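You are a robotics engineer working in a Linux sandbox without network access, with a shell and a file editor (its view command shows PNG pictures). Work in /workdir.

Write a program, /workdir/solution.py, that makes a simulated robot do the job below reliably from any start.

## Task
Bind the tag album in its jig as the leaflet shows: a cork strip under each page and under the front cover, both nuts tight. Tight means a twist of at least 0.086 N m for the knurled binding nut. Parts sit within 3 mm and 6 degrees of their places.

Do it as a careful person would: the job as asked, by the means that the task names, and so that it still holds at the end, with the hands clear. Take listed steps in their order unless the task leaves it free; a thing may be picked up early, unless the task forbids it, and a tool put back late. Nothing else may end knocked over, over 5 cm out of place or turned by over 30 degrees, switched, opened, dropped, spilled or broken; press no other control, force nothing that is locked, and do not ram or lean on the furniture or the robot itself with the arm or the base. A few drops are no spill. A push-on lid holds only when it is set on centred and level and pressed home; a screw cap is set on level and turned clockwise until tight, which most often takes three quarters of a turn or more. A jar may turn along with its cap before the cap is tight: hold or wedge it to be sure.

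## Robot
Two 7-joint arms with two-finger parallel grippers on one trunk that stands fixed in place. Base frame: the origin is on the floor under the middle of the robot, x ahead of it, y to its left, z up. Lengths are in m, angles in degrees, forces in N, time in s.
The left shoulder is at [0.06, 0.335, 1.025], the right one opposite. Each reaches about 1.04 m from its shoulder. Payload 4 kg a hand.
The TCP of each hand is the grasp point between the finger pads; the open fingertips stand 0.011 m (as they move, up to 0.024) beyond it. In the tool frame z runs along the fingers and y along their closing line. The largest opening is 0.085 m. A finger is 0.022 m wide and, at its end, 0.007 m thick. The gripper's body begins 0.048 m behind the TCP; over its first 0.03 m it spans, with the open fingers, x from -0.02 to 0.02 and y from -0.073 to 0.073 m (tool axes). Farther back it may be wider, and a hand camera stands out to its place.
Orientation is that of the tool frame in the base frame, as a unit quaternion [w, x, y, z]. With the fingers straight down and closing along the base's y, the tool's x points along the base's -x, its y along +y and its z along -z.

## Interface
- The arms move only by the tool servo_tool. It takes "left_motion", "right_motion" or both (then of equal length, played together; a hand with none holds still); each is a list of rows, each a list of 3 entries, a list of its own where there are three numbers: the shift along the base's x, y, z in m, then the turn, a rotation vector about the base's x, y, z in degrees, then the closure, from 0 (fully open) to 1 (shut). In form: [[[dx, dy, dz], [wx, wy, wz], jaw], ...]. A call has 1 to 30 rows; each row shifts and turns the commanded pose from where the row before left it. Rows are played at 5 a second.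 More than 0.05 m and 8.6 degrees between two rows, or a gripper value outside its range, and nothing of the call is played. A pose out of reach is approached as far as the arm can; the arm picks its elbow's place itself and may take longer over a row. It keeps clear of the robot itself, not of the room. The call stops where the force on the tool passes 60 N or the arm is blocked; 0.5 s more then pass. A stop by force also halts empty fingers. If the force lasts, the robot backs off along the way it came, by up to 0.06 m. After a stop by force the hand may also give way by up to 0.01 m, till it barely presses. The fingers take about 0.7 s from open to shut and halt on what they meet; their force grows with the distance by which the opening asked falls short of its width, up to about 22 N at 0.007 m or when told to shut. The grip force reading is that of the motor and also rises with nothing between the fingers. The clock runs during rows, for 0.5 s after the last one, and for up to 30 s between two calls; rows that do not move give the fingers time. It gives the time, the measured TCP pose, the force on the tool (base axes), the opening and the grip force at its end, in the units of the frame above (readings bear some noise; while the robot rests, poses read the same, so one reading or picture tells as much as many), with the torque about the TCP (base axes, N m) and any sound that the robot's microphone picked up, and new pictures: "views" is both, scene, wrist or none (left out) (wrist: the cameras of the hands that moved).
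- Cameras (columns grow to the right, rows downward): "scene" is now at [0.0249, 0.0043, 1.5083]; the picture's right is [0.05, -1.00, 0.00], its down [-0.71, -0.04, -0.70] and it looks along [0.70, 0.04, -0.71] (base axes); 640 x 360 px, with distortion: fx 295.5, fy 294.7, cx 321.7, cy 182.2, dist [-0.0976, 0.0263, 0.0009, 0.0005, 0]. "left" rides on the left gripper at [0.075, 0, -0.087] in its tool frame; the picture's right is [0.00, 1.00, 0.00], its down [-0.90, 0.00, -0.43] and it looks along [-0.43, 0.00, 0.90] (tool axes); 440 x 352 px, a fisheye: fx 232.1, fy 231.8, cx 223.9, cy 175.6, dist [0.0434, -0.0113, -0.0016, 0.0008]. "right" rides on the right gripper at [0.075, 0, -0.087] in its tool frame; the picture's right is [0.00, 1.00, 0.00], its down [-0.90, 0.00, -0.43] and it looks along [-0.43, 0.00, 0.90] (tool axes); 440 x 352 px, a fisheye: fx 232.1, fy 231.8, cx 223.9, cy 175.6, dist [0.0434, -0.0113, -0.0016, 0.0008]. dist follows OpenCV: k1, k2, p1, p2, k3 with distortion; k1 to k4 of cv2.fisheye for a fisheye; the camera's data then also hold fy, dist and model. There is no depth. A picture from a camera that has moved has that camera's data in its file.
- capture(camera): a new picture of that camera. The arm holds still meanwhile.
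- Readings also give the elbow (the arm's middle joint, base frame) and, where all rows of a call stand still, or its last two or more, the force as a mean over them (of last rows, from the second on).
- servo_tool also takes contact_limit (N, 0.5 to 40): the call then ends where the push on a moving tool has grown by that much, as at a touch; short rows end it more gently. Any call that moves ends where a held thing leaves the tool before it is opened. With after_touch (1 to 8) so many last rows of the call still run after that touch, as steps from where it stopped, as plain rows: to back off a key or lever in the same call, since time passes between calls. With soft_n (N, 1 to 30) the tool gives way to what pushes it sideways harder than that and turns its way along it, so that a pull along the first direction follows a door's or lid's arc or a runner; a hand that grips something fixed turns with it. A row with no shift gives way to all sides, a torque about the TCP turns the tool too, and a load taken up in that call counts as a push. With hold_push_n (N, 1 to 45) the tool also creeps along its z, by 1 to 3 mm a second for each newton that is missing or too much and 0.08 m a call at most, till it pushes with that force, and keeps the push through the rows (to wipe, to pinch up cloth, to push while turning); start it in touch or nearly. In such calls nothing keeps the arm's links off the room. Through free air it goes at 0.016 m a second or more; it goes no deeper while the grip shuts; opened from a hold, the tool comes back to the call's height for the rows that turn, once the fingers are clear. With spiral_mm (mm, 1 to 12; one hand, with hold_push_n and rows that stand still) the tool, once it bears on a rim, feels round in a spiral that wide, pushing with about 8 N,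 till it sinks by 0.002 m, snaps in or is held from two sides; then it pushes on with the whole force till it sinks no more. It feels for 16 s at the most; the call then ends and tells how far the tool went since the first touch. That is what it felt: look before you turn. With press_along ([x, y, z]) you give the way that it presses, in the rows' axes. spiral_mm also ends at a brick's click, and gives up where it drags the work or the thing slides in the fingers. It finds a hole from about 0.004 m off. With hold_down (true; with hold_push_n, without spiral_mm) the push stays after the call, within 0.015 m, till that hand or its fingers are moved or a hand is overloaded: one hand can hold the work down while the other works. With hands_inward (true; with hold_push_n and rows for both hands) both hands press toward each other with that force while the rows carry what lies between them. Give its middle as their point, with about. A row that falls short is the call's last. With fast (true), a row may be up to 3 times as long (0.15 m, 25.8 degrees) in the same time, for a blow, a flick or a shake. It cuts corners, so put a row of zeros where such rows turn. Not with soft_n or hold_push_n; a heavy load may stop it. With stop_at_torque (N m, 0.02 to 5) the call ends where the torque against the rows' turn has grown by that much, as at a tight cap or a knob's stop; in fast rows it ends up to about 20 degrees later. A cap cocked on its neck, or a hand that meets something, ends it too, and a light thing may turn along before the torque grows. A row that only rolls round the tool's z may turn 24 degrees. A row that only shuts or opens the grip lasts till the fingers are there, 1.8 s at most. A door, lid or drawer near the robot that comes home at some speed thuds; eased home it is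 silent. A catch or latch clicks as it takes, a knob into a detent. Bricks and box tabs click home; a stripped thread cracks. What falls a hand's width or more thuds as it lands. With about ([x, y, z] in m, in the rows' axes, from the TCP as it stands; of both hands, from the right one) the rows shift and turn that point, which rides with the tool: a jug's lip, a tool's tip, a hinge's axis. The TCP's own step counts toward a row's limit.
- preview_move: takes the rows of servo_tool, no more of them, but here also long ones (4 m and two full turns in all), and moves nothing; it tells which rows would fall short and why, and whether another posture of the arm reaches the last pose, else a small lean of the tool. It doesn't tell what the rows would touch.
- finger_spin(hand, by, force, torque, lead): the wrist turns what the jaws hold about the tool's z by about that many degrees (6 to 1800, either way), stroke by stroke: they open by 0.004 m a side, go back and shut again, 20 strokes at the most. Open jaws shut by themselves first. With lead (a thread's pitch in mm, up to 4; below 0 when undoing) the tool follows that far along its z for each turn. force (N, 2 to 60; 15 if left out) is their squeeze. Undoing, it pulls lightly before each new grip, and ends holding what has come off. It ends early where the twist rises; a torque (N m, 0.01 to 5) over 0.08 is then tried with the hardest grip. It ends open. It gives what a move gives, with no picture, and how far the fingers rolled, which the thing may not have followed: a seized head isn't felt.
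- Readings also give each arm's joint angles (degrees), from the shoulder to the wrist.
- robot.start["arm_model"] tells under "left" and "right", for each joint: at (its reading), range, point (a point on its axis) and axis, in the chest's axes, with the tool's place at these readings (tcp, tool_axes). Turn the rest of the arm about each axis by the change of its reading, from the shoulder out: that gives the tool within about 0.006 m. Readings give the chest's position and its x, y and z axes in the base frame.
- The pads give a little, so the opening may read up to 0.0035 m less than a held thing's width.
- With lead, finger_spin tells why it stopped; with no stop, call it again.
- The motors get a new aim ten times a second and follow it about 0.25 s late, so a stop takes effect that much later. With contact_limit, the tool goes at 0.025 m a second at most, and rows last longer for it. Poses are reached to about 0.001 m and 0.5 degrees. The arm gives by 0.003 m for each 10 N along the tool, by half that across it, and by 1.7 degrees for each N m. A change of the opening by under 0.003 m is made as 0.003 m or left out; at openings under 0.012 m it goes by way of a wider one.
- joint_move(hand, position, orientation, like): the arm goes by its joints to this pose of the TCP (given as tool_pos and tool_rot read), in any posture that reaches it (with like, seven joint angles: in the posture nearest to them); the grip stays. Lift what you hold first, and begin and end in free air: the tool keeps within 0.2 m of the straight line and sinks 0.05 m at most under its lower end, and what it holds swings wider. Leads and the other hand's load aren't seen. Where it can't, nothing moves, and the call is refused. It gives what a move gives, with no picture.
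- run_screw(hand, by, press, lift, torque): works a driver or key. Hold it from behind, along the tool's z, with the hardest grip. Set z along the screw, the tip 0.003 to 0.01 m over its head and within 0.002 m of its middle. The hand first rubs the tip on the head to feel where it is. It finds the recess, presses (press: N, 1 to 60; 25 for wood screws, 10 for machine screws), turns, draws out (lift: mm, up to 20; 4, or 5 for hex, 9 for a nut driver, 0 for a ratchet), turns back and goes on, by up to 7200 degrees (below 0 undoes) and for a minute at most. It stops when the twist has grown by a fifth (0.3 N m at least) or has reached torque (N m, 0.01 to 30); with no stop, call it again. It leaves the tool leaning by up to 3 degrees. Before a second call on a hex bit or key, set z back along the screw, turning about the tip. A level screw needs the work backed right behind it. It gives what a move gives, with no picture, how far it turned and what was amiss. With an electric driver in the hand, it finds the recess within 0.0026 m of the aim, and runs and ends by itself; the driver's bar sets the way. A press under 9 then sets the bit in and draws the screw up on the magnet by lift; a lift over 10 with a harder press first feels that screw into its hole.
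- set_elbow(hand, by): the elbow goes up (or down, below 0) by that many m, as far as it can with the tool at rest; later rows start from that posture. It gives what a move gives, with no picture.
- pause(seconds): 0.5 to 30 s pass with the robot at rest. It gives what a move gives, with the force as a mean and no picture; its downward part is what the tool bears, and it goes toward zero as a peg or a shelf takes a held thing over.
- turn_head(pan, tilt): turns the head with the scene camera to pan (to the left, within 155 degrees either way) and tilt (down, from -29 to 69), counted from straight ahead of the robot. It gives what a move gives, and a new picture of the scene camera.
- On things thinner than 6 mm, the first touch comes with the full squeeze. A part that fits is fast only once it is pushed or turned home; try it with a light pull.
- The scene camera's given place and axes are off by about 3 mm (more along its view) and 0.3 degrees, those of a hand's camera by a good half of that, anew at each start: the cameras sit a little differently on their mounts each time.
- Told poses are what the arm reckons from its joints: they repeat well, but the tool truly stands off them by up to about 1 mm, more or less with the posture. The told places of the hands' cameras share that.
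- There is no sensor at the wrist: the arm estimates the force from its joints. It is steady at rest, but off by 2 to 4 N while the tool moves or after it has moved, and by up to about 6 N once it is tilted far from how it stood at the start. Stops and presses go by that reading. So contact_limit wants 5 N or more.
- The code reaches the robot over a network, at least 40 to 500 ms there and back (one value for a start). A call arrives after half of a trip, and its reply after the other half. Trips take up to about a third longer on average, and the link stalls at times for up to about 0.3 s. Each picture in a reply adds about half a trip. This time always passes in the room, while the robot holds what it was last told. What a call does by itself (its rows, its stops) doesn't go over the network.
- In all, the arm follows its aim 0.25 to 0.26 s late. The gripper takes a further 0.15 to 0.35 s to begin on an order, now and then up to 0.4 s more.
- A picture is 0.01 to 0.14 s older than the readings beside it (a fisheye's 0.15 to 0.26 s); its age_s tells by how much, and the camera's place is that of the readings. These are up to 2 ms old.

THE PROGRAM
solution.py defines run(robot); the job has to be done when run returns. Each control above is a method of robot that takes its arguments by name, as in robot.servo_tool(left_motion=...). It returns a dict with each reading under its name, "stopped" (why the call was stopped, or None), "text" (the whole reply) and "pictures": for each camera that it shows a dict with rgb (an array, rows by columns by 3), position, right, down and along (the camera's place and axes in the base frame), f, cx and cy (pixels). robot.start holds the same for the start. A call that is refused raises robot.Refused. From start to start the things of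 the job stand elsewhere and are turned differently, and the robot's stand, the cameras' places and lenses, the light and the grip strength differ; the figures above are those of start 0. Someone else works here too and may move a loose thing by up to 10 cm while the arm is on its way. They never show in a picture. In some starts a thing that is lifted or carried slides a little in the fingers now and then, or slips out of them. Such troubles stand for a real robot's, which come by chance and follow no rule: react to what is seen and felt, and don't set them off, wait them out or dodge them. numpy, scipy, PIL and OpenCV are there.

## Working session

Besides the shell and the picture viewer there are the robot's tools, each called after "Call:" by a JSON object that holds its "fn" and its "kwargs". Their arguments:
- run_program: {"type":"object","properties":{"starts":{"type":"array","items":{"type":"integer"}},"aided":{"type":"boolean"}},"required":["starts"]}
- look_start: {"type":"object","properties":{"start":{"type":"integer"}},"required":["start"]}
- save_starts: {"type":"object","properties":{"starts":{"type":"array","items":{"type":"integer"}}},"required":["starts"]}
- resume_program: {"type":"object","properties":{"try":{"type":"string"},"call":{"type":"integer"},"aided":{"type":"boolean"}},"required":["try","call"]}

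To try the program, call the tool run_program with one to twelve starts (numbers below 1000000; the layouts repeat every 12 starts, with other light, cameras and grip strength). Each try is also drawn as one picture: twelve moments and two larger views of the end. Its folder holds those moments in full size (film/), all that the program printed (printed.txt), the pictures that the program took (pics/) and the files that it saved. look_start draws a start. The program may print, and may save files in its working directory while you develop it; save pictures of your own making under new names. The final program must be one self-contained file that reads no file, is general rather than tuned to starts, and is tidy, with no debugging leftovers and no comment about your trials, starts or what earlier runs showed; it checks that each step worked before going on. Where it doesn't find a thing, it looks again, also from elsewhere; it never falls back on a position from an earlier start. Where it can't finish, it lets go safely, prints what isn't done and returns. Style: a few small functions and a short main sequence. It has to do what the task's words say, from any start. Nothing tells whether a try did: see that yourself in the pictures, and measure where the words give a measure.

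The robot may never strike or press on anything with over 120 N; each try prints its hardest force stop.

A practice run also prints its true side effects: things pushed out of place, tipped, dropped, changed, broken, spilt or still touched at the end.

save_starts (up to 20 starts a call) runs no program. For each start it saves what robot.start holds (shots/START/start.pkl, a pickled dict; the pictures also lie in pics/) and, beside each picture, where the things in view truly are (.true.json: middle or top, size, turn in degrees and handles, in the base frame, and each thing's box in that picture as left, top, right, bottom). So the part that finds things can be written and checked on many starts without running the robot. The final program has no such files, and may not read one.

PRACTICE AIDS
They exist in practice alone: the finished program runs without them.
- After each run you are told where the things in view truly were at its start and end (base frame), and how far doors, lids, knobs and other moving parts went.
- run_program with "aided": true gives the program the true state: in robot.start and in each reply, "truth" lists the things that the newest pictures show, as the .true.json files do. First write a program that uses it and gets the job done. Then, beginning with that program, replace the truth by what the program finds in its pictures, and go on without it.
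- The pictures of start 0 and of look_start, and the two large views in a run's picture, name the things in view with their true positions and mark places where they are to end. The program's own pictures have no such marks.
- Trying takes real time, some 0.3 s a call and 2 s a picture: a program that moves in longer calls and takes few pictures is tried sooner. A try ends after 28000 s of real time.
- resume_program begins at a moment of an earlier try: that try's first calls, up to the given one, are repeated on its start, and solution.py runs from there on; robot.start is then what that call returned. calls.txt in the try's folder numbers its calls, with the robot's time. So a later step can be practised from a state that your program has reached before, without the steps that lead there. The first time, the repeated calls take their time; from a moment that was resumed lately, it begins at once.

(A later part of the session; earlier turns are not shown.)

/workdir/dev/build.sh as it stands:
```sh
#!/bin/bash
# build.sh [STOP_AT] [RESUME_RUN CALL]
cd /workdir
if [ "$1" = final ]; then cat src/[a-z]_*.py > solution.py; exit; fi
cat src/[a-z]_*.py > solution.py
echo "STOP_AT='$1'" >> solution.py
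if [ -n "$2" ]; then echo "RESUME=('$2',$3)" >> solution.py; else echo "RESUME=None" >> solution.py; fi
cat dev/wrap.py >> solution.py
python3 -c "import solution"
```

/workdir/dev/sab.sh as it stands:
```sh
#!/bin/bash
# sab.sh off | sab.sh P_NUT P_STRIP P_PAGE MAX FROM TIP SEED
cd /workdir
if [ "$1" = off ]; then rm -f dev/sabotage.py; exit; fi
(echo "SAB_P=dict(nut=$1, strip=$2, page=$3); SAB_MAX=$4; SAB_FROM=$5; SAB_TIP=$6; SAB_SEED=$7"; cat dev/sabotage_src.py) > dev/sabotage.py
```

```bash
cd /workdir; cat src/b_arm.py src/c_bench.py
```

```text
# ---------------------------------------------------------------- the arms

REACH = 0.724            # from the shoulder to the wrist, a little short of the stretched arm
HAND_LENGTH = 0.3095     # from the wrist to the TCP
CAMERA = (0.075, 0, -0.087)     # its place in the tool
USUAL_TOP = 0.8          # where the search for the work top begins


class Trouble(Exception):
    """A step did not work."""


def hand(frame, lean=0.0):
    """The tool pose that points down on a frame and closes along its y, leaning toward its camera."""
    return frame @ np.diag([-1.0, 1.0, -1.0, 1.0]) @ turn(y=lean)


def backed(tool, by):
    return tool @ pose(z=-by)


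def jaw_for(gap):
    return float(np.clip(1 - gap / 0.085, 0, 1))


class Arm:
    """One arm with its gripper and its camera."""

    def __init__(self, robot, name):
        self.robot, self.name, self.reading = robot, name, robot.start
        self.side = 1 if name == 'left' else -1
        self.top, self.jaw = USUAL_TOP, 0.0
        self.camera_offset, self.neutral = np.zeros(3), None
        self.aim = self.tool     # the commanded pose; the measured one scatters round it
        self.load = None         # while it holds a part: that part, and its pose in the tool

    def call(self, control, **arguments):
        """Run a control; gives the reason if it was stopped."""
        try:
            self.reading = getattr(self.robot, control)(**arguments)
        except self.robot.Refused as refusal:
            raise Trouble(f'{control} was refused: {refusal}')
        return self.reading['stopped']

    @property
    def gap(self):
        return self.reading[f'{self.name}_finger_gap']

    @property
    def tool(self):
        frame = pose(*self.reading[f'{self.name}_tool_pos'])
        frame[:3, :3] = Rotation.from_quat(np.roll(self.reading[f'{self.name}_tool_rot'], -1)).as_matrix()
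        return raised(frame, -self.top)

    @property
    def shoulder(self):
        return np.array([0.06, 0.335 * self.side, 1.025 - self.top])

    def correct_top(self, rise):
        self.top += rise
        self.aim = raised(self.aim, -rise)

    def stretch(self, tool):
        return np.linalg.norm(backed(tool, HAND_LENGTH)[:3, 3] - self.shoulder)

    def roll(self, tool):
        """How far the wrist stands from one end of its turn for this pose, 0 to 360 degrees."""
        x, y, _ = backed(tool, HAND_LENGTH)[:3, 3] - self.shoulder
        return self.side * (heading(tool) - np.degrees(np.arctan2(y, x))) % 360

    def reaches(self, tool):
        """Whether the arm can take this pose without swinging its elbow out to the wall on the left."""
        at_wall = self.name == 'left' and tool[1, 2] < -0.35
        return self.stretch(tool) <= REACH + 0.006 and 25 < self.roll(tool) < 335 and not at_wall

    def within_reach(self, tool):
        """The pose, drawn level toward the shoulder as far as is needed."""
        way = self.shoulder[:2] - tool[:2, 3]
        for _ in range(200):
            if self.stretch(tool) <= REACH:
                break
            tool = pose(*way / np.linalg.norm(way) * 2 * MM) @ tool
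        return tool

    def leaned(self, tool):
        """The pose, tilted about the TCP toward the shoulder as far as is needed."""
        x, y = self.shoulder[:2] - tool[:2, 3]
        axis = np.array([-y, x, 0]) @ tool[:3, :3] / np.hypot(x, y)
        lean = next((lean for lean in range(25) if self.stretch(tool @ turn(*axis * lean)) <= REACH), 25)
        return self.within_reach(tool @ turn(*axis * lean))

    def path_to(self, goal, step):
        """Poses along the straight line, rolling the way round that the wrist can go."""
        start = self.aim
        roll = 180 - self.reading[f'{self.name}_joint angles'][6]
        roll += wrap(self.roll(start) - roll)
        axis = np.cross(start[:3, 2], goal[:3, 2])
        lean = np.degrees(axis / np.sinc(np.arctan2(np.linalg.norm(axis), start[:3, 2] @ goal[:3, 2]) / np.pi))
        spin = rotation_vector(np.linalg.inv(turn(*lean) @ start) @ goal)[2]
        spin += 360 * round((self.side * (roll - self.roll(goal)) - spin) / 360)
        shift = goal[:3, 3] - start[:3, 3]
        count = int(max(np.linalg.norm(shift) / step, np.hypot(spin, np.linalg.norm(lean)) / 8)) + 1
        return [moved(start @ turn(z=spin * share), shift * share, lean * share)
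                for share in np.arange(1, count + 1) / count]

    def follow(self, path, **options):
        """Go through these poses, in rows of whole tenths of a millimetre; gives the reason if it was stopped."""
        rows, now = [], self.aim
        for frame in path:
            shift = np.round((frame - now)[:3, 3], 4)
            rotation = np.round(rotation_vector(frame @ np.linalg.inv(now)), 2)
            rows.append([shift.tolist(), rotation.tolist(), self.jaw])
            now = moved(now, shift, rotation)
        for first in range(0, len(rows), 30):
            stopped = self.call('servo_tool', **{f'{self.name}_motion': rows[first:first + 30]}, **options)
            if stopped:
                break
        self.aim = self.tool if stopped else now
        if self.load and ('left the tool' in (stopped or '') or self.gap < self.load[0].shape.narrowest - 4 * MM):
            (part, _), self.load = self.load, None
            raise Trouble(f'the {part.shape.name} slipped out of the fingers')
        return stopped

    def move(self, goal, step=0.04, gap=None):
        if gap is not None:
            self.jaw = jaw_for(gap)
        stopped = self.follow(self.path_to(goal, step))
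        miss = np.linalg.norm((self.tool - goal)[:3, 3])
        self.aim = mix(self.aim, self.tool, 1 if miss > 3 * MM else 0.1)
        if stopped or miss > 8 * MM:
            raise Trouble(f'the {self.name} hand did not arrive: {stopped or "it fell short"}')

    def feel(self, goal, step=0.003, force=6):
        """Move gently; tells whether something was met on the way."""
        return bool(self.follow(self.path_to(goal, step), contact_limit=force))

    def rub(self, tool, radius):
        """Sweep a star round a pose while sinking from just under it, to bring holes over posts."""
        corners = [self.aim]
        for corner in range(8):
            x, y, _ = pose(yaw=90 + 154 * corner)[:3, 0] * radius * (corner < 7)
            corners.append(tool @ pose(x, y, (0.6 + 0.12 * corner) * MM))
        self.follow([frame for start, end in zip(corners, corners[1:]) for frame in between(start, end, 4)[1:]])

    def work_down(self, tool_at, height, floor, goal, rubs=(1.5, 2, 2.5, 3)):
        """Lower a part toward a floor, rubbing ever wider while it is held up above a goal; gives its height.

        tool_at(z) is the tool pose that goes with the part at height z, and height() measures the part.
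        """
        for radius in (*rubs, None):
            self.feel(tool_at(floor), step=1.5 * MM, force=5)
            z = height()
            if z < goal or radius is None:
                return z
            self.rub(tool_at(z), radius * MM)

    def grip(self, gap):
        self.jaw = jaw_for(gap)
        self.follow([self.aim])

    def look(self):
        self.call('pause', seconds=0.5)
        picture = self.robot.capture(camera=self.name)['pictures'][self.name]
        if self.neutral is None:
            self.neutral = commonest_tint(picture['rgb'])
        origin = picture['position'] - np.array([0, 0, self.top]) + self.tool[:3, :3] @ self.camera_offset
        return View(picture, origin, self.tool, self.gap, self.neutral)

    def touch(self, spot):
        """The height at which the shut fingertips meet what lies at about this spot."""
        tool = raised(hand(spot), fingertip(0))
        self.move(raised(tool, 0.02), gap=0)
        self.move(raised(tool, 0.01))
        heights = []
        while len(heights) < 2 or abs(heights[-1] - heights[-2]) > 0.7 * MM:
            if len(heights) > 5 or not self.feel(raised(tool, -0.012), step=1.2 * MM):
                raise Trouble('the fingertips found no firm surface')
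            heights.append(self.tool[2, 3] - fingertip(0))
            self.move(raised(self.aim, 4 * MM))
        return heights[-1] + 0.7 * MM

    def unfold(self):
        """Go to the posture from which the whole bench is worked: elbow up, wrist free to turn."""
        tool = hand(pose(0.45, 0.33 * self.side, 1.03, 90 * self.side))
        orientation = np.roll(Rotation.from_matrix(tool[:3, :3]).as_quat(), 1)
        self.call('joint_move', hand=self.name, position=tool[:3, 3].tolist(),
                  orientation=orientation.tolist(), like=[-10, 15, -10, 90, 3, 75, 85])
        self.aim = self.tool

    def lift(self, by, step=0.04):
        self.move(self.within_reach(raised(self.aim, by)), step)

    def rise(self, height=0.095):
        """Bring the fingertips above the posts."""
        if self.aim[2, 3] < height - 5 * MM:
            self.lift(height - self.aim[2, 3])

    def stand_aside(self):
        """Make room for the other arm."""
        tool = hand(pose(0.56, 0.3 * self.side, 0.13, 200 * self.side))
        if apart(self.tool, tool) > 0.02:
            self.rise()
            self.move(tool)


# ---------------------------------------------------------------- the bench

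JIG_LENGTH, JIG_WIDTH, JIG_HEIGHT = 0.16, 0.072, 0.017
JIG_YAW = -90            # the eyelets point to the robot's left
POST_SHOULDER, POST_TIP = 0.0425, 0.052
OVER_JIG, OVER_RESTS, OVER_GROUND = POST_TIP + 0.016, 0.026, 0.01     # heights at which parts are carried
VIEW, HOVER = POST_TIP + 0.03, POST_TIP + 0.036     # heights of the TCP for a close look at the pile, at a part
REST_HEIGHT = 0.010
LAYERS = (BACK, STRIP, GREEN, STRIP, PINK, STRIP, FRONT)
CELL = 2 * MM
GRID = plan((0.68, 0.02), (0.24, 0.5), 0, CELL)


def footprint(frame, length, width):
    local = np.abs(place(np.linalg.inv(level(frame, 0)), GRID))
    return (local[..., 0] <= length / 2) & (local[..., 1] <= width / 2)


def room_in(free):
    """For each cell its distance from the nearest taken one; below zero inside taken ground."""
    inner, outer = (cv2.distanceTransform(mask.astype(np.uint8), cv2.DIST_L2, 5) for mask in (free, ~free))
    return (inner - outer) * CELL


def room_at(room, points):
    cells = np.round((np.asarray(points)[..., :2] - GRID[0, 0, :2]) / CELL).astype(int)
    return room[np.clip(cells[..., 1], 0, room.shape[0] - 1), np.clip(cells[..., 0], 0, room.shape[1] - 1)]


class Bench:
    """What is known of the work top: the jig, the pile in it, the loose parts, the free ground."""

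    def __init__(self, robot):
        self.left, self.right = self.arms = Arm(robot, 'left'), Arm(robot, 'right')
        self.pile = [(BACK, JIG_HEIGHT)]
        self.jig = self.home = self.spot = self.free = None
        self.loose = []
        self.fastened = set()     # the posts whose nuts are tight
        self.berth = None         # the place on its rest from which the next layer was taken
        self.misses = []          # where the fingertips came down in vain since the last good grip

    def use(self, arm):
        """Give the bench to one arm."""
        (self.right if arm is self.left else self.left).stand_aside()
        arm.rise()
        return arm

    @property
    def pile_top(self):
        shape, z = self.pile[-1]
        return z + shape.height

    @property
    def top_page(self):
        return [layer for layer in self.pile if layer[0] is not STRIP][-1]

    def seat(self, shape, z, jig=None):
        """Where a page or a strip lies on the posts at this height."""
        x, y = np.mean(POSTS, axis=0) * MM if shape is STRIP else (0, 0)
        return (self.jig if jig is None else jig) @ pose(x, y, z)

    def post(self, index, z, jig=None):
        return (self.jig if jig is None else jig) @ pose(*np.multiply(POSTS[index], MM), z)

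    def overview(self, arm, y, back=0.13):
        x = 0.72 if self.home is None else self.home[0, 3]
        arm.move(hand(pose(x - back, y, 0.2, 180), lean=15), gap=0.085)
        return arm.look()

    def find_jig(self):
        """Find the back cover, and from its size the height of the work top."""
        for arm, y, back in ((self.left, 0.04, 0.13), (self.right, -0.1, 0.2), (self.left, 0.25, 0.08)):
            view = self.overview(self.use(arm), y, back)
            for rise in sorted(np.arange(-0.12, 0.1, 0.015), key=abs):
                for cover in locate(view, BACK, view.origin[:2], (0.2, 0.25), JIG_HEIGHT + rise):
                    for each in self.arms:
                        each.correct_top(cover.frame[2, 3] - JIG_HEIGHT)
                    self.jig = self.home = level(cover.frame, 0)
                    return
        raise Trouble('the jig with the back cover was not found')

    def survey(self, retry=0):
        """Look over the whole top for the jig, the loose parts and the free ground; by turns from two distances."""
        views, shift = [], 0.04 * (max(0, retry - 1) % 2)
        for arm in self.arms:
            self.use(arm)
            views += [self.overview(arm, arm.side * (y + shift), 0.13 + shift) for y in (0.05, 0.27)]
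        page, z = self.top_page
        for view in views[::2]:
            for found in locate(view, page, view.origin[:2], (0.18, 0.25), z):
                self.jig = level(found.frame, 0) if apart(found.frame, self.jig) > 0.008 else self.jig
        self.loose = []
        for kind in (FRONT, GREEN, PINK, STRIP, NUT):
            if kind in self.to_come:
                self.list_parts(views, kind)
        for part in self.loose:
            part.tumbled = retry > 0
        self.map_ground(views)

    def list_parts(self, views, kind):
        """List the loose parts of a kind: those that lie flat and clear, and while some are missing, the others."""
        heights = (0, self.pile_top) if kind is NUT else (7 * MM, 25 * MM, 45 * MM)
        for view, z, any_way in [*product(views, heights[:1], [False]), *product(views, heights, [True])]:
            if self.lacks(kind) or not any_way:
                for part in locate(view, kind, view.origin[:2], (0.18, 0.19), z, any_way):
                    on_jig = self.on_jig(view.at_height(part.frame, self.pile_top))
                    if on_jig == (z == self.pile_top) or (any_way and kind is not NUT):
                        self.remember(view, part)

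    @property
    def to_come(self):
        return LAYERS[len(self.pile):] + (NUT,) * (len(POSTS) - len(self.fastened))

    def lacks(self, kind):
        return sum(part.kind is kind for part in self.loose) < self.to_come.count(kind)

    def over_jig(self, points, margin=0.0):
        local = np.abs(place(np.linalg.inv(self.jig), points))
        return (local[..., 0] < JIG_LENGTH / 2 + margin) & (local[..., 1] < JIG_WIDTH / 2 + margin)

    def on_jig(self, frame, margin=0.0):
        return bool(self.over_jig(frame[:3, 3], margin))

    def from_posts(self, points):
        """How near each point is to a post, seen from above."""
        return np.minimum(*(np.linalg.norm(points[..., :2] - self.post(index, 0)[:2, 3], axis=-1) for index in (0, 1)))

    def obstructed(self, part, points):
        """Which of these points beside a part the fingertips could not go down to."""
        blocked = self.from_posts(points) < (14 if self.fastened else 9) * MM
        blocked |= self.over_jig(points) & (points[:, 2] < self.pile_top - 4 * MM)
        for other in self.loose:
            blocked |= other.covers(points) & (other is not part)
        for miss in self.misses:
            blocked |= np.linalg.norm(points[:, :2] - miss[:2], axis=1) < 6.5 * MM
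        if part.view is not None:
            blocked |= part.view.cluttered(points) & (points[:, 2] < REST_HEIGHT - 3 * MM)
        return blocked

    def remember(self, view, part):
        """List a loose part, unless it is known, or only a print on the leaflet or a piece of something else."""
        ahead, aside = part.frame[:2, 3] - self.home[:2, 3]
        if (ahead > 0.06 and abs(aside) < 0.3) or part.frame[2, 3] > POST_TIP + 0.008:
            return
        if part.kind is NUT:
            button = view.tinted(GREEN, place(part.frame, ring(14))) > 0.2
            if button or self.from_posts(part.frame[:3, 3]) < 0.01:
                return
        alike = [known for known in self.loose if part.kind is known.kind or (part.kind, known.kind) == (STRIP, FRONT)]
        if not any(overlap(known.kind, known.frame, frame) for known in alike
                   for frame in (part.frame, view.at_height(part.frame, known.frame[2, 3]))):
            self.loose.append(Part(part.kind, part.frame))

    def map_ground(self, views):
        distances = [np.where(view.sees(GRID), np.linalg.norm(GRID - view.origin, axis=-1), 9) for view in views]
        bare = np.choose(np.argmin(distances, axis=0), [view.bare(GRID) for view in views])
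        bare &= np.min(distances, axis=0) < 9
        disc = cv2.getStructuringElement(cv2.MORPH_ELLIPSE, (11, 11))
        patches = cv2.connectedComponents(cv2.erode(bare.astype(np.uint8), disc))[1]
        beside_jig = patches[footprint(self.jig, JIG_LENGTH + 0.1, JIG_WIDTH + 0.05) & (patches > 0)]
        self.free = cv2.dilate(np.isin(patches, beside_jig).astype(np.uint8), disc) > 0
        for part in self.loose:
            self.free |= footprint(part.frame, 0.05, 0.05) & (part.kind is NUT)
        self.free |= footprint(self.jig, JIG_LENGTH + 0.035, JIG_WIDTH + 0.03)

    def ground(self, but=None):
        """The free ground, less the jig and the loose parts with the room that fingers need beside them."""
        free = self.free & ~footprint(self.jig, JIG_LENGTH, JIG_WIDTH)
        for part in self.loose:
            if part is not but:
                free &= ~footprint(part.frame, part.kind.length, part.kind.width)
                free &= ~footprint(part.frame, 0.022, part.kind.width + (0 if part.kind is NUT else 0.03))
        return free

    def track(self):
        """The ground that the jig and the fingers on it pass over between its places."""
        stations = between(self.jig, self.spot) + between(self.spot, self.home)
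        return np.any([footprint(frame, JIG_LENGTH + 0.01, JIG_WIDTH + 0.04) for frame in stations], axis=0)

    def in_the_way(self):
        """The loose parts that lie on the jig or on its track."""
        room = room_in(~self.track())
        return [part for part in self.loose if room_at(room, part.rim()).min() < 2 * MM]

    def free_spot(self, arm, near, radius, part=None, lean=0, off_track=False):
        """The place nearest to a pose with this much room for a part, in reach of an arm."""
        wrist = backed(hand(pose(z=0.06, yaw=heading(near)), lean), HAND_LENGTH)[:3, 3]
        room = room_in(self.ground(but=part) & ~self.track() if off_track else self.ground(but=part))
        cost = np.linalg.norm(GRID[..., :2] - near[:2, 3], axis=-1) + 20 * np.maximum(0, radius - room)
        cost[np.linalg.norm(GRID + wrist - arm.shoulder, axis=-1) > REACH] = np.inf
        best = np.unravel_index(cost.argmin(), cost.shape)
        if room[best] < 0.55 * radius:
            raise Trouble('there is no free ground in reach')
        return pose(*GRID[best], heading(near))

    def choose_spot(self):
        """A place for the jig near its home where both hands can stand upright over the posts."""
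        room = room_in(self.free)
        rim = edge_points(np.array(box(-JIG_LENGTH, -JIG_WIDTH, JIG_LENGTH, JIG_WIDTH)) / 2 / MM, 0)[::4, :3]

        def cost(spot):
            work = ((self.left, self.seat(FRONT, VIEW, spot)), (self.left, self.post(0, VIEW, spot)),
                    (self.right, self.seat(STRIP, VIEW, spot)), (self.right, self.post(1, VIEW, spot)))
            stretch = max(arm.stretch(hand(frame)) for arm, frame in work)
            tight = min(room_at(room, place(frame, rim)).min() for frame in between(self.jig, spot, 4)[1:])
            return (apart(spot, self.home) + 2 * max(0, stretch - REACH + 0.02)
                    + 50 * max(0, stretch - REACH + 0.005) + 10 * max(0, 0.005 - tight))

        spots = plan(self.home[:2, 3] - [0.07, 0], (0.08, 0.06), 0, 4 * MM).reshape(-1, 3)
        self.spot = min((pose(*point, JIG_YAW) for point in spots), key=cost)
```

```bash
cd /workdir; cat src/d_job.py
```

```text
# ---------------------------------------------------------------- loose parts

GRIP_HEIGHT = {STRIP: 0.5, NUT: 3, UPTURNED: 1, LYING: 4.2}     # mm from the underside up to the fingertips
PAGE_GRIP_HEIGHT = -2            # on a flat support the fingertips have to press, or they ride over the edges
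ROLL_FROM, ROLL_TO = -20, 62     # the leans of the hand that roll a nut by nearly a quarter turn


def opening(shape):
    return shape.width + 0.008


def finger_ends(tool, shape):
    """Points that cover the ends of the fingers, with a margin, as they stand open for this shape."""
    ys = shape.width / 2 + np.array([0.005, 0.009, 0.013])
    return place(tool, list(product(np.linspace(-0.013, 0.013, 5), [*ys, *-ys], [fingertip(shape.width)])))


def grip_pose(part, yaw, lean, slide):
    """The tool pose that takes a part by its sides."""
    height = GRIP_HEIGHT.get(part.shape, PAGE_GRIP_HEIGHT) * MM
    middle = part.frame @ pose(z=height + 0.011 * abs(np.sin(np.radians(lean))), yaw=yaw)
    tool = backed(hand(middle @ pose(x=slide), lean), fingertip(part.shape.width))
    return backed(tool, max(0, min(0, height) - finger_ends(tool, part.shape)[:, 2].min()))


def strain(bench, arm, tool):
    """How ill a tool pose suits an arm: out of its reach, its wrist far round, its camera at the leaflet."""
    at_leaflet = max(0, place(tool, CAMERA)[0] - bench.home[0, 3] - 0.07)
    return 1000 * (not arm.reaches(tool)) + abs(arm.roll(tool) - 180) / 300 + 30 * at_leaflet


def choose_grip(bench, arm, part, rolling=False):
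    """The turn, lean and slide for taking a part, or None: upright if it is in reach, with room for the fingers."""
    def cost(grip):
        tool = grip_pose(part, *grip)
        askew = abs(grip[1]) + 20 * abs(grip[2]) / part.shape.length
        crowding = bench.obstructed(part, finger_ends(tool, part.shape)).sum() * (400 if rolling else 8)
        return strain(bench, arm, raised(tool, OVER_GROUND)) + askew + crowding

    yaws = range(0, 360, 15 if part.shape in (NUT, UPTURNED) else 360 if rolling else 90 if part.kind is NUT else 180)
    leans = [ROLL_FROM] if rolling else range(-36, 37, 3)
    slides = [0] if rolling else (0, -0.006, 0.006) if part.kind is NUT else np.arange(-4, 5) * 0.01
    best = min(product(yaws, leans, slides), key=cost)
    return best if cost(best) < 1000 else None


def settled(bench, view, part):
    """The part's pose if it lies flat on the top, its rest or the pile, with the height made exact; else None."""
    z = min((0, REST_HEIGHT, bench.pile_top), key=lambda height: abs(height - part.frame[2, 3]))
    flat = tilt(part.frame) < 1.7 and abs(z - part.frame[2, 3]) < (3 if part.shape is STRIP else 1.5) * MM
    return view.at_height(part.frame, z) if flat else None


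def look_again(bench, view, part):
    """Bring a loose part's entry up to date from close by; tells whether it lay as was thought."""
    was, kind, seen = part.frame, part.kind, None
    for any_way in (False, True):
        found = locate(view, kind, was[:2, 3], (0.02, 0.02), was[2, 3], any_way)
        seen = min(found, key=lambda other: apart(other.frame, was), default=seen)
        if seen and settled(bench, view, seen) is not None:
            seen.frame = settled(bench, view, seen)
            break
    if seen is None:
        bench.loose.remove(part)
        if bench.lacks(kind):
            raise Trouble(f'the {kind.name} is not where it was')
        return False
    if kind is STRIP and bench.misses:     # its height is hard to see, so the fingers go all the way down
        seen.frame = level(seen.frame, bench.pile_top * bench.on_jig(seen.frame))
    same, period = seen.shape is part.shape, seen.shape.period
    part.shape, part.view = seen.shape, view
    part.frame = seen.frame @ pose(yaw=period * round((heading(was) - heading(seen.frame)) / period))
    turned = np.linalg.norm(rotation_vector(part.frame @ np.linalg.inv(was)))
    return same and apart(part.frame, was) < 0.008 and turned < 10


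def inspect(bench, arm, part, grip):
    """Look closely at a loose part; tells whether the grip that was chosen for it still fits."""
    tool, unseen = grip_pose(part, *grip), part.view is None
    yaws = heading(part.frame) + np.array([-90, 90]) if part.shape is LYING else [heading(tool)]
    lookouts = [arm.leaned(hand(pose(*part.frame[:2, 3], max(HOVER, tool[2, 3] + 0.03), yaw))) for yaw in yaws]
    bench.use(arm).move(min(lookouts, key=lambda lookout: strain(bench, arm, lookout)), gap=0.07)
    steady = look_again(bench, arm.look(), part)
    if part in bench.loose and part.unsteady:
        draw_clear(bench, arm, part)
        return False
    tool = grip_pose(part, *grip)
    crowded = unseen and bench.obstructed(part, finger_ends(tool, part.shape)).any()
    return steady and not crowded and arm.reaches(raised(tool, OVER_GROUND))


def draw_clear(bench, arm, part):
    """Press a part flat with the shut fingertips, and draw it away from what lies beside it."""
    axes = level(part.frame, 0)[:3, :3]
    normals, rim = part.shape.edges[part.shape.rim, 3:] @ axes.T, part.rim() - [0, 0, 2 * MM]
    away = -sum(normals[bench.obstructed(part, rim + reach * normals)].sum(0) for reach in (0.006, 0.012))
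    if part.kind is STRIP:
        away += np.copysign(6, away @ axes[:, 1]) * axes[:, 1] + 40 * part.frame[:3, 2] * [1, 1, 0]
    away *= 0 if np.linalg.norm(away) < 5 or bench.on_jig(part.frame) else 1 / np.linalg.norm(away)
    if away.any() or part.kind is NUT:
        x, y, z = part.frame[:3, 3] + away * max(0, part.shape.width / 2 - 0.01)
        tool = arm.leaned(hand(pose(x, y, z + 0.028 + fingertip(0), heading(arm.aim))))
        arm.rise()
        arm.grip(0)
        arm.move(tool)
        if arm.feel(raised(arm.aim, -0.03 - z)):
            arm.follow(arm.path_to(pose(*away * 0.016) @ arm.aim, 0.003), hold_push_n=6)
            arm.aim = arm.tool
            part.frame, part.view = pose(*away * 0.016) @ part.frame, None
    if part.kind is STRIP:
        part.shape, part.frame = STRIP, level(part.frame, part.frame[2, 3])
    part.tumbled = False


def take(bench, arm, part, grip):
    """Grip and lift a loose part, if a close look bears out the grip; tells whether it did."""
    if not inspect(bench, arm, part, grip):
        return False
    shape, tool = part.shape, grip_pose(part, *grip)
    arm.move(arm.within_reach(raised(tool, max(0.03, HOVER - tool[2, 3]))), gap=opening(shape))
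    if not arm.feel(pose(*part.frame[:3, 2] * 0.018) @ tool, step=0.005, force=8):
        arm.feel(tool, step=0.004, force=8)
    arm.grip(shape.width - 0.003)
    arm.grip(shape.narrowest - 0.008)
    if not shape.narrowest - 3.5 * MM < arm.gap < shape.width + 3.5 * MM:
        release(arm)
        draw_clear(bench, arm, part)
        bench.misses += list(finger_ends(tool, shape).reshape(5, 2, 3, 3).mean(axis=(0, 2)))
        raise Trouble(f'the fingers did not get round the {shape.name}')
    arm.load = part, np.linalg.inv(tool) @ raised(part.frame, tool[2, 3] - arm.tool[2, 3])
    part.view, bench.misses = None, []
    arm.move(raised(tool, OVER_GROUND), step=0.01)
    return True


def carry(bench, arm, goal):
    """Bring the held part over a goal of the tool, slowly and no higher than what lies on its way calls for."""
    part, held = arm.load
    room, radius = room_in(bench.ground(but=part)), part.kind.length / 2

    def needed_height(frame):
        if bench.on_jig(frame, radius + 0.02):
            return OVER_JIG
        return OVER_GROUND if room_at(room, frame[:3, 3]) > radius + 0.012 else OVER_RESTS

    way = [arm.aim, *arm.path_to(goal, 0.012)]
    lows = np.array([part.rim(tool @ held)[:, 2].min() for tool in way])
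    needs = np.array([needed_height(tool @ held) for tool in way])
    needs[0] = max(needs[0], lows[0])
    ramps = 0.02 * np.abs(np.subtract.outer(range(len(way)), range(len(way))))
    rises = (needs - ramps).max(1) - lows
    way = [arm.within_reach(raised(tool, rise)) for tool, rise in zip(way, rises)]
    arm.move(way[0], step=0.02)
    arm.follow(way[1:])
    arm.move(way[-1])


def release(arm):
    """Open the fingers a little and draw them straight up."""
    arm.load = None
    arm.grip(arm.gap + 0.012)
    arm.lift(0.02)


def set_down(bench, arm, goal):
    carry(bench, arm, goal)
    arm.move(raised(goal, OVER_GROUND), step=0.02)
    arm.feel(raised(goal, 0.3 * MM))
    release(arm)


def shift_part(bench, part, user, spot=None):
    """Move a loose part to where the arm that needs it can take it upright, or let the other arm bring it nearer."""
    grips = {arm: choose_grip(bench, arm, part) for arm in bench.arms}
    able = [arm for arm, grip in grips.items() if grip is not None]
    if not able:
        raise Trouble(f'the {part.shape.name} is out of reach')
    arm = min(able, key=lambda arm: abs(grips[arm][1]) + 20 * (arm is not user))
    radius = part.kind.length / 2 + 0.02
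    if arm is not user:
        spot = bench.free_spot(arm, pose(y=0.12 * user.side) @ bench.jig, radius, part)
    elif spot is None and bench.berth is not None and part.kind is bench.to_come[0]:
        spot = bench.berth
    elif spot is None:
        spot = bench.free_spot(arm, part.frame, radius, part, off_track=True)
    if take(bench, arm, part, grips[arm]):
        unheld = np.linalg.inv(arm.load[1])
        every = {NUT: 30, UPTURNED: 30, LYING: 360}.get(part.shape, 180)
        turns = [spot @ pose(yaw=yaw) for yaw in range(0, 360, every)]
        spot = min(turns, key=lambda frame: strain(bench, arm, raised(frame @ unheld, OVER_RESTS)))
        set_down(bench, arm, spot @ unheld)
        part.frame = spot


def roll_nut(bench, nut):
    """Roll a nut on by a quarter turn, from upturned to lying or from lying to upright."""
    arm = bench.right
    spot = bench.free_spot(arm, pose(*bench.spot[:2, 3] - [0, 0.14], 0, -100), 0.03, nut, ROLL_FROM, off_track=True)
    grip = choose_grip(bench, arm, nut, rolling=True)
    if grip is None or bench.on_jig(nut.frame, 0.03):
        shift_part(bench, nut, arm, spot)
    elif take(bench, arm, nut, grip):
        head = place(arm.load[1] @ NUTS[nut.shape], [0, 0, 8 * MM])
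        set_down(bench, arm, hand(raised(spot, 11.5 * MM), ROLL_TO) @ pose(*-head))
        nut.shape, nut.frame, nut.tumbled = LYING if nut.shape is UPTURNED else NUT, spot, True


def fetch(bench, arm, shape):
    """Take a loose part of this shape upright and by its middle, first one that has strayed onto the jig."""
    def rank(part):
        remote = -arm.side * part.frame[1, 3] if shape is NUT else apart(part.frame, bench.jig)
        return not bench.on_jig(part.frame), remote

    for _ in range(20):
        part = min((part for part in bench.loose if part.kind is shape), key=rank, default=None)
        if part is None:
            break
        if part.shape is not shape:
            roll_nut(bench, part)
            continue
        grip = choose_grip(bench, arm, part)
        if grip is None or grip[2] or abs(grip[1]) > (0 if shape is NUT else 6) or bench.misses:
            shift_part(bench, part, arm)
        elif take(bench, arm, part, grip):
            if bench.berth is None and shape is not NUT:
                bench.berth = level(part.frame, part.frame[2, 3])
            return part
    raise Trouble(f'no {shape.name} could be taken')


# ---------------------------------------------------------------- the jig

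SEATED = (3, 3, 3, 0.2, 0.2, 3)


def inward(arm, frame, lean=0.0):
    """The tool pose over a place on the jig with the camera turned toward the jig's other end."""
    return hand(frame @ pose(yaw=90 + 90 * arm.side), lean)


def see_pile(arm, tool):
    """Look down from a tool pose, at the height for a close look."""
    arm.move(arm.leaned(raised(tool, VIEW - tool[2, 3])), gap=0.085)
    return arm.look()


def on_posts(bench, view, shape, z):
    """The pose of a page or strip if it lies on the posts at about this height, else None."""
    seat = bench.seat(shape, z)
    guesses = [seat, *sightings(view, shape, seat[:2, 3], (0.015, 0.015), z)]
    frame = best_fit(view, shape, [guess for near in guesses for guess in around(near)], SEATED)
    if frame is None or tilt(frame) > 2:
        return None
    return frame @ pose(yaw=180 * round((heading(seat) - heading(frame)) / 180) if shape is STRIP else 0)


def follow_jig(bench, view):
    """Take the place of the posts from the parts that lie uppermost on them."""
    page = on_posts(bench, view, *bench.top_page)
    if page is None:
        raise Trouble('the jig is not where it was')
    bench.jig = level(page, 0)
    strip = on_posts(bench, view, *bench.pile[-1]) if bench.pile[-1][0] is STRIP else None
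    if strip is not None:
        bench.jig = mix(bench.jig, level(strip @ np.linalg.inv(bench.seat(STRIP, 0, np.eye(4))), 0), 0.5)


def jig_grip(jig):
    """The tool pose that takes the jig by the sides of its right end, slanting in from the right."""
    return backed(hand(jig @ pose(x=0.06, z=0.011), lean=37), fingertip(JIG_WIDTH))


def slide_jig(bench, goal):
    """Slide the jig over the top to a pose."""
    arm = bench.right
    for _ in range(4):
        follow_jig(bench, see_pile(bench.use(arm), inward(arm, bench.jig)))
        if apart(bench.jig, goal) < 5 * MM and abs(wrap(heading(bench.jig) - heading(goal))) < 3:
            return
        grip = jig_grip(bench.jig)
        arm.move(arm.within_reach(raised(backed(grip, 0.06), 0.04)), gap=0.085)
        arm.move(backed(grip, 0.035), step=0.02)
        if arm.feel(grip, step=0.005, force=8) and apart(arm.tool, grip) > 3 * MM:
            raise Trouble('the fingers met something beside the jig')
        arm.grip(0)
        if abs(arm.gap - JIG_WIDTH) > 4 * MM:
            raise Trouble('the fingers missed the jig')
        arm.move(jig_grip(goal), step=0.008)
        arm.grip(0.085)
        arm.move(backed(arm.aim, 0.06), step=0.02)
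        bench.jig = goal
    raise Trouble('the jig did not come to its place')


def clear_track(bench):
    """Move the loose parts out of the jig's way."""
    for _ in range(12):
        parts = bench.in_the_way()
        if not parts:
            return
        leftmost = max((part for part in bench.loose if part.kind is parts[0].kind), key=lambda part: part.frame[1, 3])
        on_right = parts[0].kind is STRIP or parts[0] is not leftmost
        shift_part(bench, parts[0], bench.arms[on_right])
    raise Trouble('the way for the jig does not come clear')


def draw_jig_near(bench):
    """Draw the jig to where both hands can stand upright over its posts."""
    if bench.spot is None:
        bench.choose_spot()
    clear_track(bench)
    slide_jig(bench, bench.spot)


def put_jig_back(bench):
    slide_jig(bench, bench.home)


def feel_top(bench, arm):
    """Feel how high the work top stands for this arm."""
    spot = bench.free_spot(arm, pose(*bench.jig[:2, 3] + [-0.06, 0.11 * arm.side], 0, 180), 0.028)
    bench.use(arm).move(arm.within_reach(hand(raised(spot, 0.09))), gap=0)
    arm.correct_top(arm.touch(spot))


def tune_camera(bench, arm):
    """Find where the camera truly sits on the hand, from the back cover as seen from two sides."""
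    covers, tools = [], []
    bench.use(arm)
    for yaw in (0, 180) if arm is bench.left else (180, 0):
        view = see_pile(arm, inward(arm, bench.jig @ pose(yaw=yaw)))
        covers.append(on_posts(bench, view, BACK, JIG_HEIGHT))
        tools.append(view.tool)
        if covers[-1] is None:
            raise Trouble('the back cover is not where it was')
    system = np.vstack([np.c_[tool[:3, :3], -np.eye(3)[:, :2]] for tool in tools])
    misses = np.concatenate([[0, 0, JIG_HEIGHT] - cover[:3, 3] for cover in covers])
    solution = np.linalg.lstsq(system, misses, rcond=None)[0]
    arm.camera_offset = arm.camera_offset + solution[:3]
    bench.jig = pose(*solution[3:], 0, heading(mix(*covers, 0.5)))


# ---------------------------------------------------------------- pages and strips

HELD = (3, 1, 3, 1, 3, 0.3)
HANGING = (3, 3, 5, 3, 3, 3)


def see_held(arm):
    """Measure anew how the held part sits in the fingers; gives its pose."""
    part, held = arm.load
    view = arm.look()
    frame = best_fit(view, part.shape, around(view.tool @ held), HELD)
    if frame is None:
        guesses = [view.tool @ held @ pose(x * MM, 0, z * MM) @ turn(y=pitch)
                   for x in range(-12, 13, 4) for z in (0, -4, 4) for pitch in (0, -6, 6)]
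        frame = best_fit(view, part.shape, guesses, HELD)
    if frame is None:
        raise Trouble(f'the {part.shape.name} is not seen in the fingers')
    arm.load = part, np.linalg.inv(view.tool) @ frame
    return frame


def thread_on(bench, arm, shape):
    """Lead the held part down the posts, past their tips and their shoulders, and let go."""
    seat = bench.seat(shape, bench.pile_top)
    holes = place(np.linalg.inv(seat), [bench.post(index, bench.pile_top)[:3, 3] for index in (0, 1)])
    if shape is STRIP and arm.roll(seat @ np.linalg.inv(arm.load[1])) > 180:
        seat = seat @ pose(yaw=180)

    def tool_at(z):
        return level(seat, z) @ np.linalg.inv(arm.load[1])

    def height():
        return place(see_held(arm), holes)[:, 2].max()

    carry(bench, arm, tool_at(POST_TIP))
    see_held(arm)
    arm.move(tool_at(POST_TIP + 3 * MM), step=0.01)
    if arm.work_down(tool_at, height, POST_TIP - 3.5 * MM, POST_TIP - 2 * MM) > POST_TIP - 2 * MM:
        raise Trouble(f'the {shape.name} does not go onto the posts')
    floor = max(POST_SHOULDER - 3.5 * MM, bench.pile_top - 0.7 * MM)
    z = arm.work_down(tool_at, height, floor, floor + 1.6 * MM, rubs=(1.5, 2.2))
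    if bench.pile_top + MM < z < floor + 1.6 * MM:
        arm.feel(tool_at(bench.pile_top))
    release(arm)


def press_down(bench, arm, shape):
    """Work the part on the posts down with the shut fingertips, and feel that it lies flat on the pile."""
    def fingers_at(z):
        return hand(bench.seat(STRIP, z + shape.height + fingertip(0)))

    def height():
        return arm.tool[2, 3] - fingertip(0) - shape.height

    arm.move(fingers_at(POST_TIP + 5 * MM), gap=0)
    z = arm.work_down(fingers_at, height, bench.pile_top - 3 * MM, bench.pile_top + 0.3 * MM)
    arm.lift(0.02)
    if abs(z + 0.5 * MM - bench.pile_top) > 2.2 * MM:
        raise Trouble(f'the {shape.name} does not lie flat on the pile')


def threaded(bench, view, shape):
    """Whether the next layer is on both posts, at whatever height."""
    seat = bench.seat(shape, 0)
    for z in (bench.pile_top, POST_SHOULDER):
        frame = best_fit(view, shape, around(raised(seat, z)), HANGING)
        if frame is not None and bench.pile_top - 4.5 * MM < frame[2, 3] < POST_TIP - 3 * MM:
            if apart(frame, seat) < 5 * MM and abs(wrap(heading(frame) - heading(seat))) < 4:
                return True
    return False


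def add_layer(bench, shape):
    """Put the next page or strip on the posts, and feel and see that it lies down flat."""
    arm = bench.right if shape is STRIP else bench.left

    def look():
        return see_pile(bench.use(arm), hand(bench.seat(shape, 0)))

    view = look()
    if not threaded(bench, view, shape):
        if bench.lacks(shape):
            raise Trouble(f'a {shape.name} is missing')
        if not bench.in_the_way():
            follow_jig(bench, view)
        if bench.in_the_way() or apart(bench.jig, bench.spot) > 0.01 or abs(wrap(heading(bench.jig) - JIG_YAW)) > 8:
            draw_jig_near(bench)
            follow_jig(bench, look())
        part = fetch(bench, arm, shape)
        thread_on(bench, arm, shape)
        bench.loose.remove(part)
    press_down(bench, arm, shape)
    if not threaded(bench, look(), shape):
        raise Trouble(f'the {shape.name} is not seen on the posts')
    bench.loose = [part for part in bench.loose if part.kind is not shape or not bench.on_jig(part.frame)]
    bench.pile.append((shape, bench.pile_top))
    bench.berth = None


# ---------------------------------------------------------------- nuts

TORQUE = 0.16            # N m, well over the 0.086 that count as tight
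PITCH = 0.8              # mm


def nut_offset(view, nut):
    """How much farther from the camera the held nut sits than this pose, by the rim that the fingers leave clear."""
    normals = np.array([pose(yaw=yaw)[:3, 0] for yaw in range(140, 221, 10)]) @ view.tool[:3, :3].T
    radius, _, height = NUT_DRUMS[0]
    top = raised(nut, height * MM)[:3, 3]
    rim = top + normals * radius * MM
    edges, _ = nearest_edges(view, rim, normals, 5 * MM)
    offset = np.median(((edges - rim) * normals).sum(1))
    if abs(offset) > 2.5 * MM or view.tinted(NUT, top + normals * NUT.width / 4) < 0.1:
        raise Trouble('the nut has shifted in the fingers')
    return offset


def start_nut(bench, arm, index):
    """Set a nut level on the tip of a post, and keep hold of it."""
    if bench.lacks(NUT):
        raise Trouble('a nut is missing')
    nut = fetch(bench, arm, NUT)
    held, offset = arm.load[1], 0.0

    def tool_at(z):
        return inward(arm, bench.post(index, z + held[2, 3])) @ pose(x=offset)

    carry(bench, arm, tool_at(POST_TIP))
    view = arm.look()
    follow_jig(bench, view)
    offset = nut_offset(view, view.tool @ held)
    arm.move(tool_at(POST_TIP + 4 * MM), step=0.01)
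    goal = POST_TIP - 1.5 * MM
    if arm.work_down(tool_at, lambda: arm.tool[2, 3] - held[2, 3], POST_TIP - 7 * MM, goal) > goal:
        raise Trouble('the nut does not go onto the post')
    arm.load = None
    bench.loose.remove(nut)


def spin(arm, by):
    """Turn the nut between the fingers; tells whether it came tight."""
    stopped = arm.call('finger_spin', hand=arm.name, by=by, force=15, torque=TORQUE, lead=PITCH)
    arm.aim, arm.jaw = arm.tool, jaw_for(arm.gap)
    if stopped and 'torque' not in stopped:
        raise Trouble(f'the nut did not turn: {stopped}')
    return bool(stopped)


def nut_on_post(bench, arm, tool):
    """Close the fingers round a post; tells whether they found a nut there."""
    if any(part.kind is NUT and apart(part.frame, tool) < 0.04 for part in bench.loose):
        return False
    arm.move(raised(tool, 0.02), gap=opening(NUT))
    arm.feel(tool, step=0.004, force=8)
    arm.grip(NUT.width - 0.008)
    return arm.gap > NUT.width - 3.5 * MM


def fasten(bench, index):
    """Screw a nut down its post until it is tight, and feel that it sits on the cover."""
    arm = bench.use(bench.arms[index])
    follow_jig(bench, see_pile(arm, inward(arm, bench.post(index, 0))))
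    height = bench.pile_top + 4 * MM + fingertip(NUT.width)
    if not nut_on_post(bench, arm, inward(arm, bench.post(index, height))):
        start_nut(bench, arm, index)
    for _ in range(5):
        if spin(arm, 800) and spin(arm, 180):
            break
        arm.move(hand(level(arm.tool, height)))
    else:
        raise Trouble('the nut does not come tight')
    release(arm)
    if abs(arm.touch(level(arm.aim, bench.pile_top + NUT.height)) - bench.pile_top - NUT.height) > 2 * MM:
        raise Trouble('the nut does not sit on the cover')
    bench.fastened.add(index)


# ---------------------------------------------------------------- the job

def let_go(bench):
    """Set down what a hand still carries, and lift the hands off the work."""
    for arm in bench.arms:
        if arm.load is not None:
            part, held = arm.load
            if not bench.on_jig(arm.tool @ held) or (arm.tool @ held)[2, 3] > POST_TIP - 2 * MM:
                with suppress(Trouble):
                    set_down(bench, arm, part.frame @ np.linalg.inv(held))
        if arm.load is not None or arm.aim[2, 3] < VIEW - 5 * MM:
            with suppress(Trouble):
                release(arm)
                arm.rise()


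def attempt(bench, step, *arguments, tries=10):
    """Do a step, and tell whether it worked. After trouble, clear the hands, look afresh and begin it again."""
    for count in range(tries):
        try:
            if count and bench.jig is not None:
                bench.survey(retry=count)
            step(bench, *arguments)
            return True
        except Trouble as trouble:
            print(f'Trouble: {trouble}.')
            let_go(bench)
    return False


def look_around(bench):
    for arm in bench.arms[::-1]:
        arm.unfold()
    bench.find_jig()
    bench.survey()


def run(robot):
    bench = Bench(robot)
    steps = [('finding the parts', look_around)]
    for arm in bench.arms[::-1]:
        steps += [(f'feeling the top with the {arm.name} hand', feel_top, arm),
                  (f'tuning the {arm.name} camera', tune_camera, arm)]
    steps += [('drawing the jig near', draw_jig_near)]
    steps += [(f'tuning the {arm.name} camera', tune_camera, arm) for arm in bench.arms]
    steps += [(f'adding a {shape.name}', add_layer, shape) for shape in LAYERS[1:]]
    steps += [(f'tightening the {bench.arms[index].name} nut', fasten, index) for index in (0, 1, 0)]
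    while steps and attempt(bench, *steps[0][1:]):
        steps.pop(0)
    undone = [step[0] for step in steps]
    if bench.spot is not None and not attempt(bench, put_jig_back):
        undone.append('putting the jig back')
    for arm in bench.arms:
        with suppress(Trouble):
            arm.stand_aside()
    print('Not done: ' + '; '.join(undone) + '.' if undone else 'The album is bound and both nuts are tight.')
```

```bash
cd /workdir; dev/sab.sh off; rm -f dev/scenario.py; dev/build.sh final; cmp solution.py dev/final_v8.py && echo same; ls runs | tail -30; cat dev/f.sh; grep -n "Trouble\|SAB" runs/029_start11/printed.txt | head -40
```

```text
same
023_start3
024_start3
025_start24
026_start25
026_start26
026_start27
026_start28
026_start29
026_start30
027_start27
028_start31
028_start32
028_start33
028_start34
028_start35
028_start36
028_start37
028_start38
028_start39
028_start40
028_start41
028_start42
029_start0
029_start11
029_start2
029_start3
029_start6
029_start7
029_start8
029_start9
#!/bin/bash
awk -v a=$2 -v b=$3 '{n=$1; gsub(/#/,"",n); if (n+0>=a && n+0<=b) print}' /workdir/runs/$1/trace.txt | grep -v "let_go\|on_posts\|threaded\|slide_jig\|feel.*False\|take False\|STEP.*True\|${4:-xxxx}" | sed 's/; the commanded pose.*//; s/ y0.00 t0.00//; s/ [0-9]*s / /; s/cork strip/st/' | cut -c1-${5:-135}
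1:Trouble: the nut is not where it was.
2:Trouble: sabotage.
3:Trouble: the pink page is not where it was.
4:Trouble: the pink page is not where it was.
5:Trouble: sabotage.
6:Trouble: the fingers did not get round the cork strip.
7:Trouble: the fingers did not get round the cork strip.
8:Trouble: the fingers did not get round the cork strip.
9:Trouble: sabotage.
10:Trouble: sabotage.
```

```bash
cd /workdir; dev/f.sh 029_start11 270 400; echo ......; dev/f.sh 029_start11 420 620
```

```text
#272 look_again True pink page [688.2 109.3 10.0 y-175.03 t0.00] true 688 109 10 y-175 t0 q0.99
#272 inspect True left [0. 0. 0.] blocked 0
#278 take True left [0. 0. 0.] gap 0.0560
#280 SABOTAGE pink page u0.62 at [648.6 12.8 68.0 y-124.21 t0.32]
#282 TROUBLE sabotage
#296 survey jig [622.2 -51.7 0.0 y-89.78 t0.00] fro[678 193 7 y-175 t0] pin[650 16 29 y-122 t28] cor[665 -282 7 y4 t0] nut[605 58 0 y0 
#304 look_again True pink page [649.6 16.4 29.2 y-120.12 t32.09] true 650 18 -4 y-130 t32 q0.98
#304 inspect False left [ 0.0e+00  1.2e+01 -1.0e-02] blocked 0
#308 TROUBLE the pink page is not where it was
#321 survey jig [622.2 -51.7 0.0 y-89.78 t0.00] fro[678 193 7 y-175 t0] pin[646 13 35 y-122 t15] cor[665 -282 8 y4 t0] nut[605 58 0 y0 
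#328 TROUBLE the pink page is not where it was
#342 survey jig [622.2 -51.7 0.0 y-89.78 t0.00] fro[678 192 8 y-175 t0] pin[650 16 30 y-121 t30] cor[665 -282 8 y4 t0] nut[605 58 0 y0 
#350 look_again True pink page [649.6 16.5 29.3 y-120.32 t31.84] true 650 18 -4 y-130 t32 q0.98
#350 inspect False left [ 0.0e+00  1.2e+01 -1.0e-02] blocked 0
#354 look_again True pink page [649.7 16.6 29.2 y-120.10 t32.21] true 650 18 -4 y-130 t32 q0.98
#354 inspect True left [ 0.0e+00  1.5e+01 -1.0e-02] blocked 0
#360 take True left [ 0.0e+00  1.5e+01 -1.0e-02] gap 0.0560
#367 set_down [692.9 109.4 30.0 y-175.03 t15.00]
#381 look_again True pink page [688.8 109.4 10.0 y-175.08 t0.00] true 688 109 10 y-175 t0 q0.99
#381 inspect True left [0. 0. 0.] blocked 0
#387 take True left [0. 0. 0.] gap 0.0560
#392 see_held q0.92 [622.0 -52.8 67.2 y-89.59 t0.42] hand [-0.61 0.02 18.15 | -0.18 0.24 0.08] true 622 -53 68 y-90 t0
#396 see_held q0.95 [622.7 -52.3 48.1 y-89.66 t0.56] hand [-0.91 -0.22 18.73 | -0.40 0.07 0.15] true 623 -52 49 y-90 t0
#396 work_down z 48.30 floor 48.5 goal 50.0
#399 see_held q0.94 [623.1 -51.7 42.1 y-89.66 t0.66] hand [-0.82 -0.02 18.61 | -0.74 0.09 0.14] true 623 -52 43 y-90 t0
#400 rub 1.5 off [0.30 0.27 1.63 | 0.07 -0.07 0.03] F [0.9, -2.2, -0.6]
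......
#422 look_again True st [665.5 -282.6 10.0 y4.37 t0.00] true 666 -282 10 y5 t0 q1.00
#422 inspect True right [180.   0.   0.] blocked 0
#428 take True right [180.   0.   0.] gap 0.0148
#430 SABOTAGE st u0.95 at [643.6 -73.0 68.4 y85.54 t0.16]
#432 TROUBLE sabotage
#446 survey jig [622.3 -52.3 0.0 y-89.95 t0.00] fro[678 193 7 y-174 t0] cor[683 -69 3 y91 t2] nut[605 58 0 y0 t0] nut[745 -155 0 y0 t0]
#453 look_again True st [681.7 -72.0 0.0 y91.89 t0.00] true 682 -72 0 y92 t0 q1.00
#453 inspect True right [180.   0.   0.] blocked 0
#456 feel right True off [-0.70 0.96 -4.14 | -0.24 0.08 -0.06] F [1.4, -1.0, -3.1]
#464 feel right True off [0.57 -1.09 -5.91 | 0.14 -0.00 -0.13] F [-0.7, -0.6, 0.9]
#465 draw_clear tool [669.7 -71.7 27.7 y-88.06 t0.51] F [7.2, 0.4, 1.0]
#465 TROUBLE the fingers did not get round the st
#467 TROUBLE the right hand did not arrive: it fell short
#481 survey jig [622.3 -52.3 0.0 y-89.95 t0.00] fro[678 194 7 y-175 t0] cor[671 -67 5 y92 t1] nut[605 58 0 y0 t0] nut[745 -155 0 y0 t0]
#488 look_again True st [671.6 -72.4 0.0 y91.54 t0.00] true 672 -72 0 y92 t0 q1.00
#488 inspect False right [1.8e+02 0.0e+00 3.0e-02] blocked 10
#492 look_again True st [671.7 -72.2 0.0 y91.87 t0.00] true 672 -72 0 y92 t0 q0.99
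#492 inspect True right [ 1.8e+02  0.0e+00 -1.0e-02] blocked 10
#495 feel right True off [0.33 0.78 -10.24 | 0.00 -0.16 -0.08] F [-0.6, -0.6, -0.9]
#503 feel right True off [-0.36 0.06 -6.09 | -0.09 0.21 -0.00] F [0.6, -0.4, 1.3]
#504 draw_clear tool [686.5 -71.0 27.4 y-88.06 t0.36] F [-4.2, 0.4, 6.2]
#504 TROUBLE the fingers did not get round the st
#521 survey jig [622.3 -52.3 0.0 y-89.95 t0.00] fro[678 193 7 y-175 t1] cor[685 -68 4 y92 t1] nut[605 58 0 y0 t0] nut[745 -155 0 y0 t0]
#528 look_again False st on its edge [680.1 -65.6 0.0 y91.69 t0.00] true 686 -71 0 y92 t0 q0.91
#532 feel right True off [-0.23 0.61 -6.05 | 0.08 -0.22 -0.07] F [-0.3, -0.6, 1.4]
#533 draw_clear tool [667.2 -66.3 27.4 y-87.41 t0.65] F [3.7, 0.2, 6.9]
#533 inspect False right [ 1.8e+02  0.0e+00 -2.0e-02] blocked 16
#537 look_again False st [671.7 -71.7 0.0 y91.28 t0.00] true 672 -71 0 y92 t0 q1.00
#537 inspect False right [1.8e+02 0.0e+00 2.0e-02] blocked 10
#541 look_again True st [671.7 -71.6 0.0 y91.51 t0.00] true 672 -71 0 y92 t0 q1.00
#541 inspect True right [1.8e+02 0.0e+00 1.0e-02] blocked 10
#544 feel right True off [0.02 0.73 -10.04 | 0.08 0.24 0.05] F [-0.8, -1.3, 1.9]
#552 feel right True off [0.07 -0.44 -6.11 | 0.01 -0.15 0.16] F [0.5, 0.2, 1.3]
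#553 draw_clear tool [687.1 -70.0 27.5 y-88.70 t0.16] F [-3.7, -0.5, 5.4]
#553 TROUBLE the fingers did not get round the st
#569 survey jig [622.3 -52.3 0.0 y-89.95 t0.00] fro[678 193 7 y-175 t1] cor[686 -66 5 y92 t1] nut[605 58 0 y0 t0] nut[745 -156 0 y0 t0]
#576 look_again True st [686.5 -70.5 0.0 y91.69 t0.00] true 687 -70 0 y92 t0 q0.99
#576 inspect True right [ 1.8e+02  0.0e+00 -2.0e-02] blocked 0
#582 take True right [ 1.8e+02  0.0e+00 -2.0e-02] gap 0.0152
#589 set_down [685.5 -281.1 34.9 y-175.63 t0.00]
#612 look_again True st [665.8 -282.3 10.0 y4.10 t0.00] true 666 -281 10 y4 t0 q0.98
#612 inspect True right [180.   0.   0.] blocked 0
#618 take True right [180.   0.   0.] gap 0.0148
```

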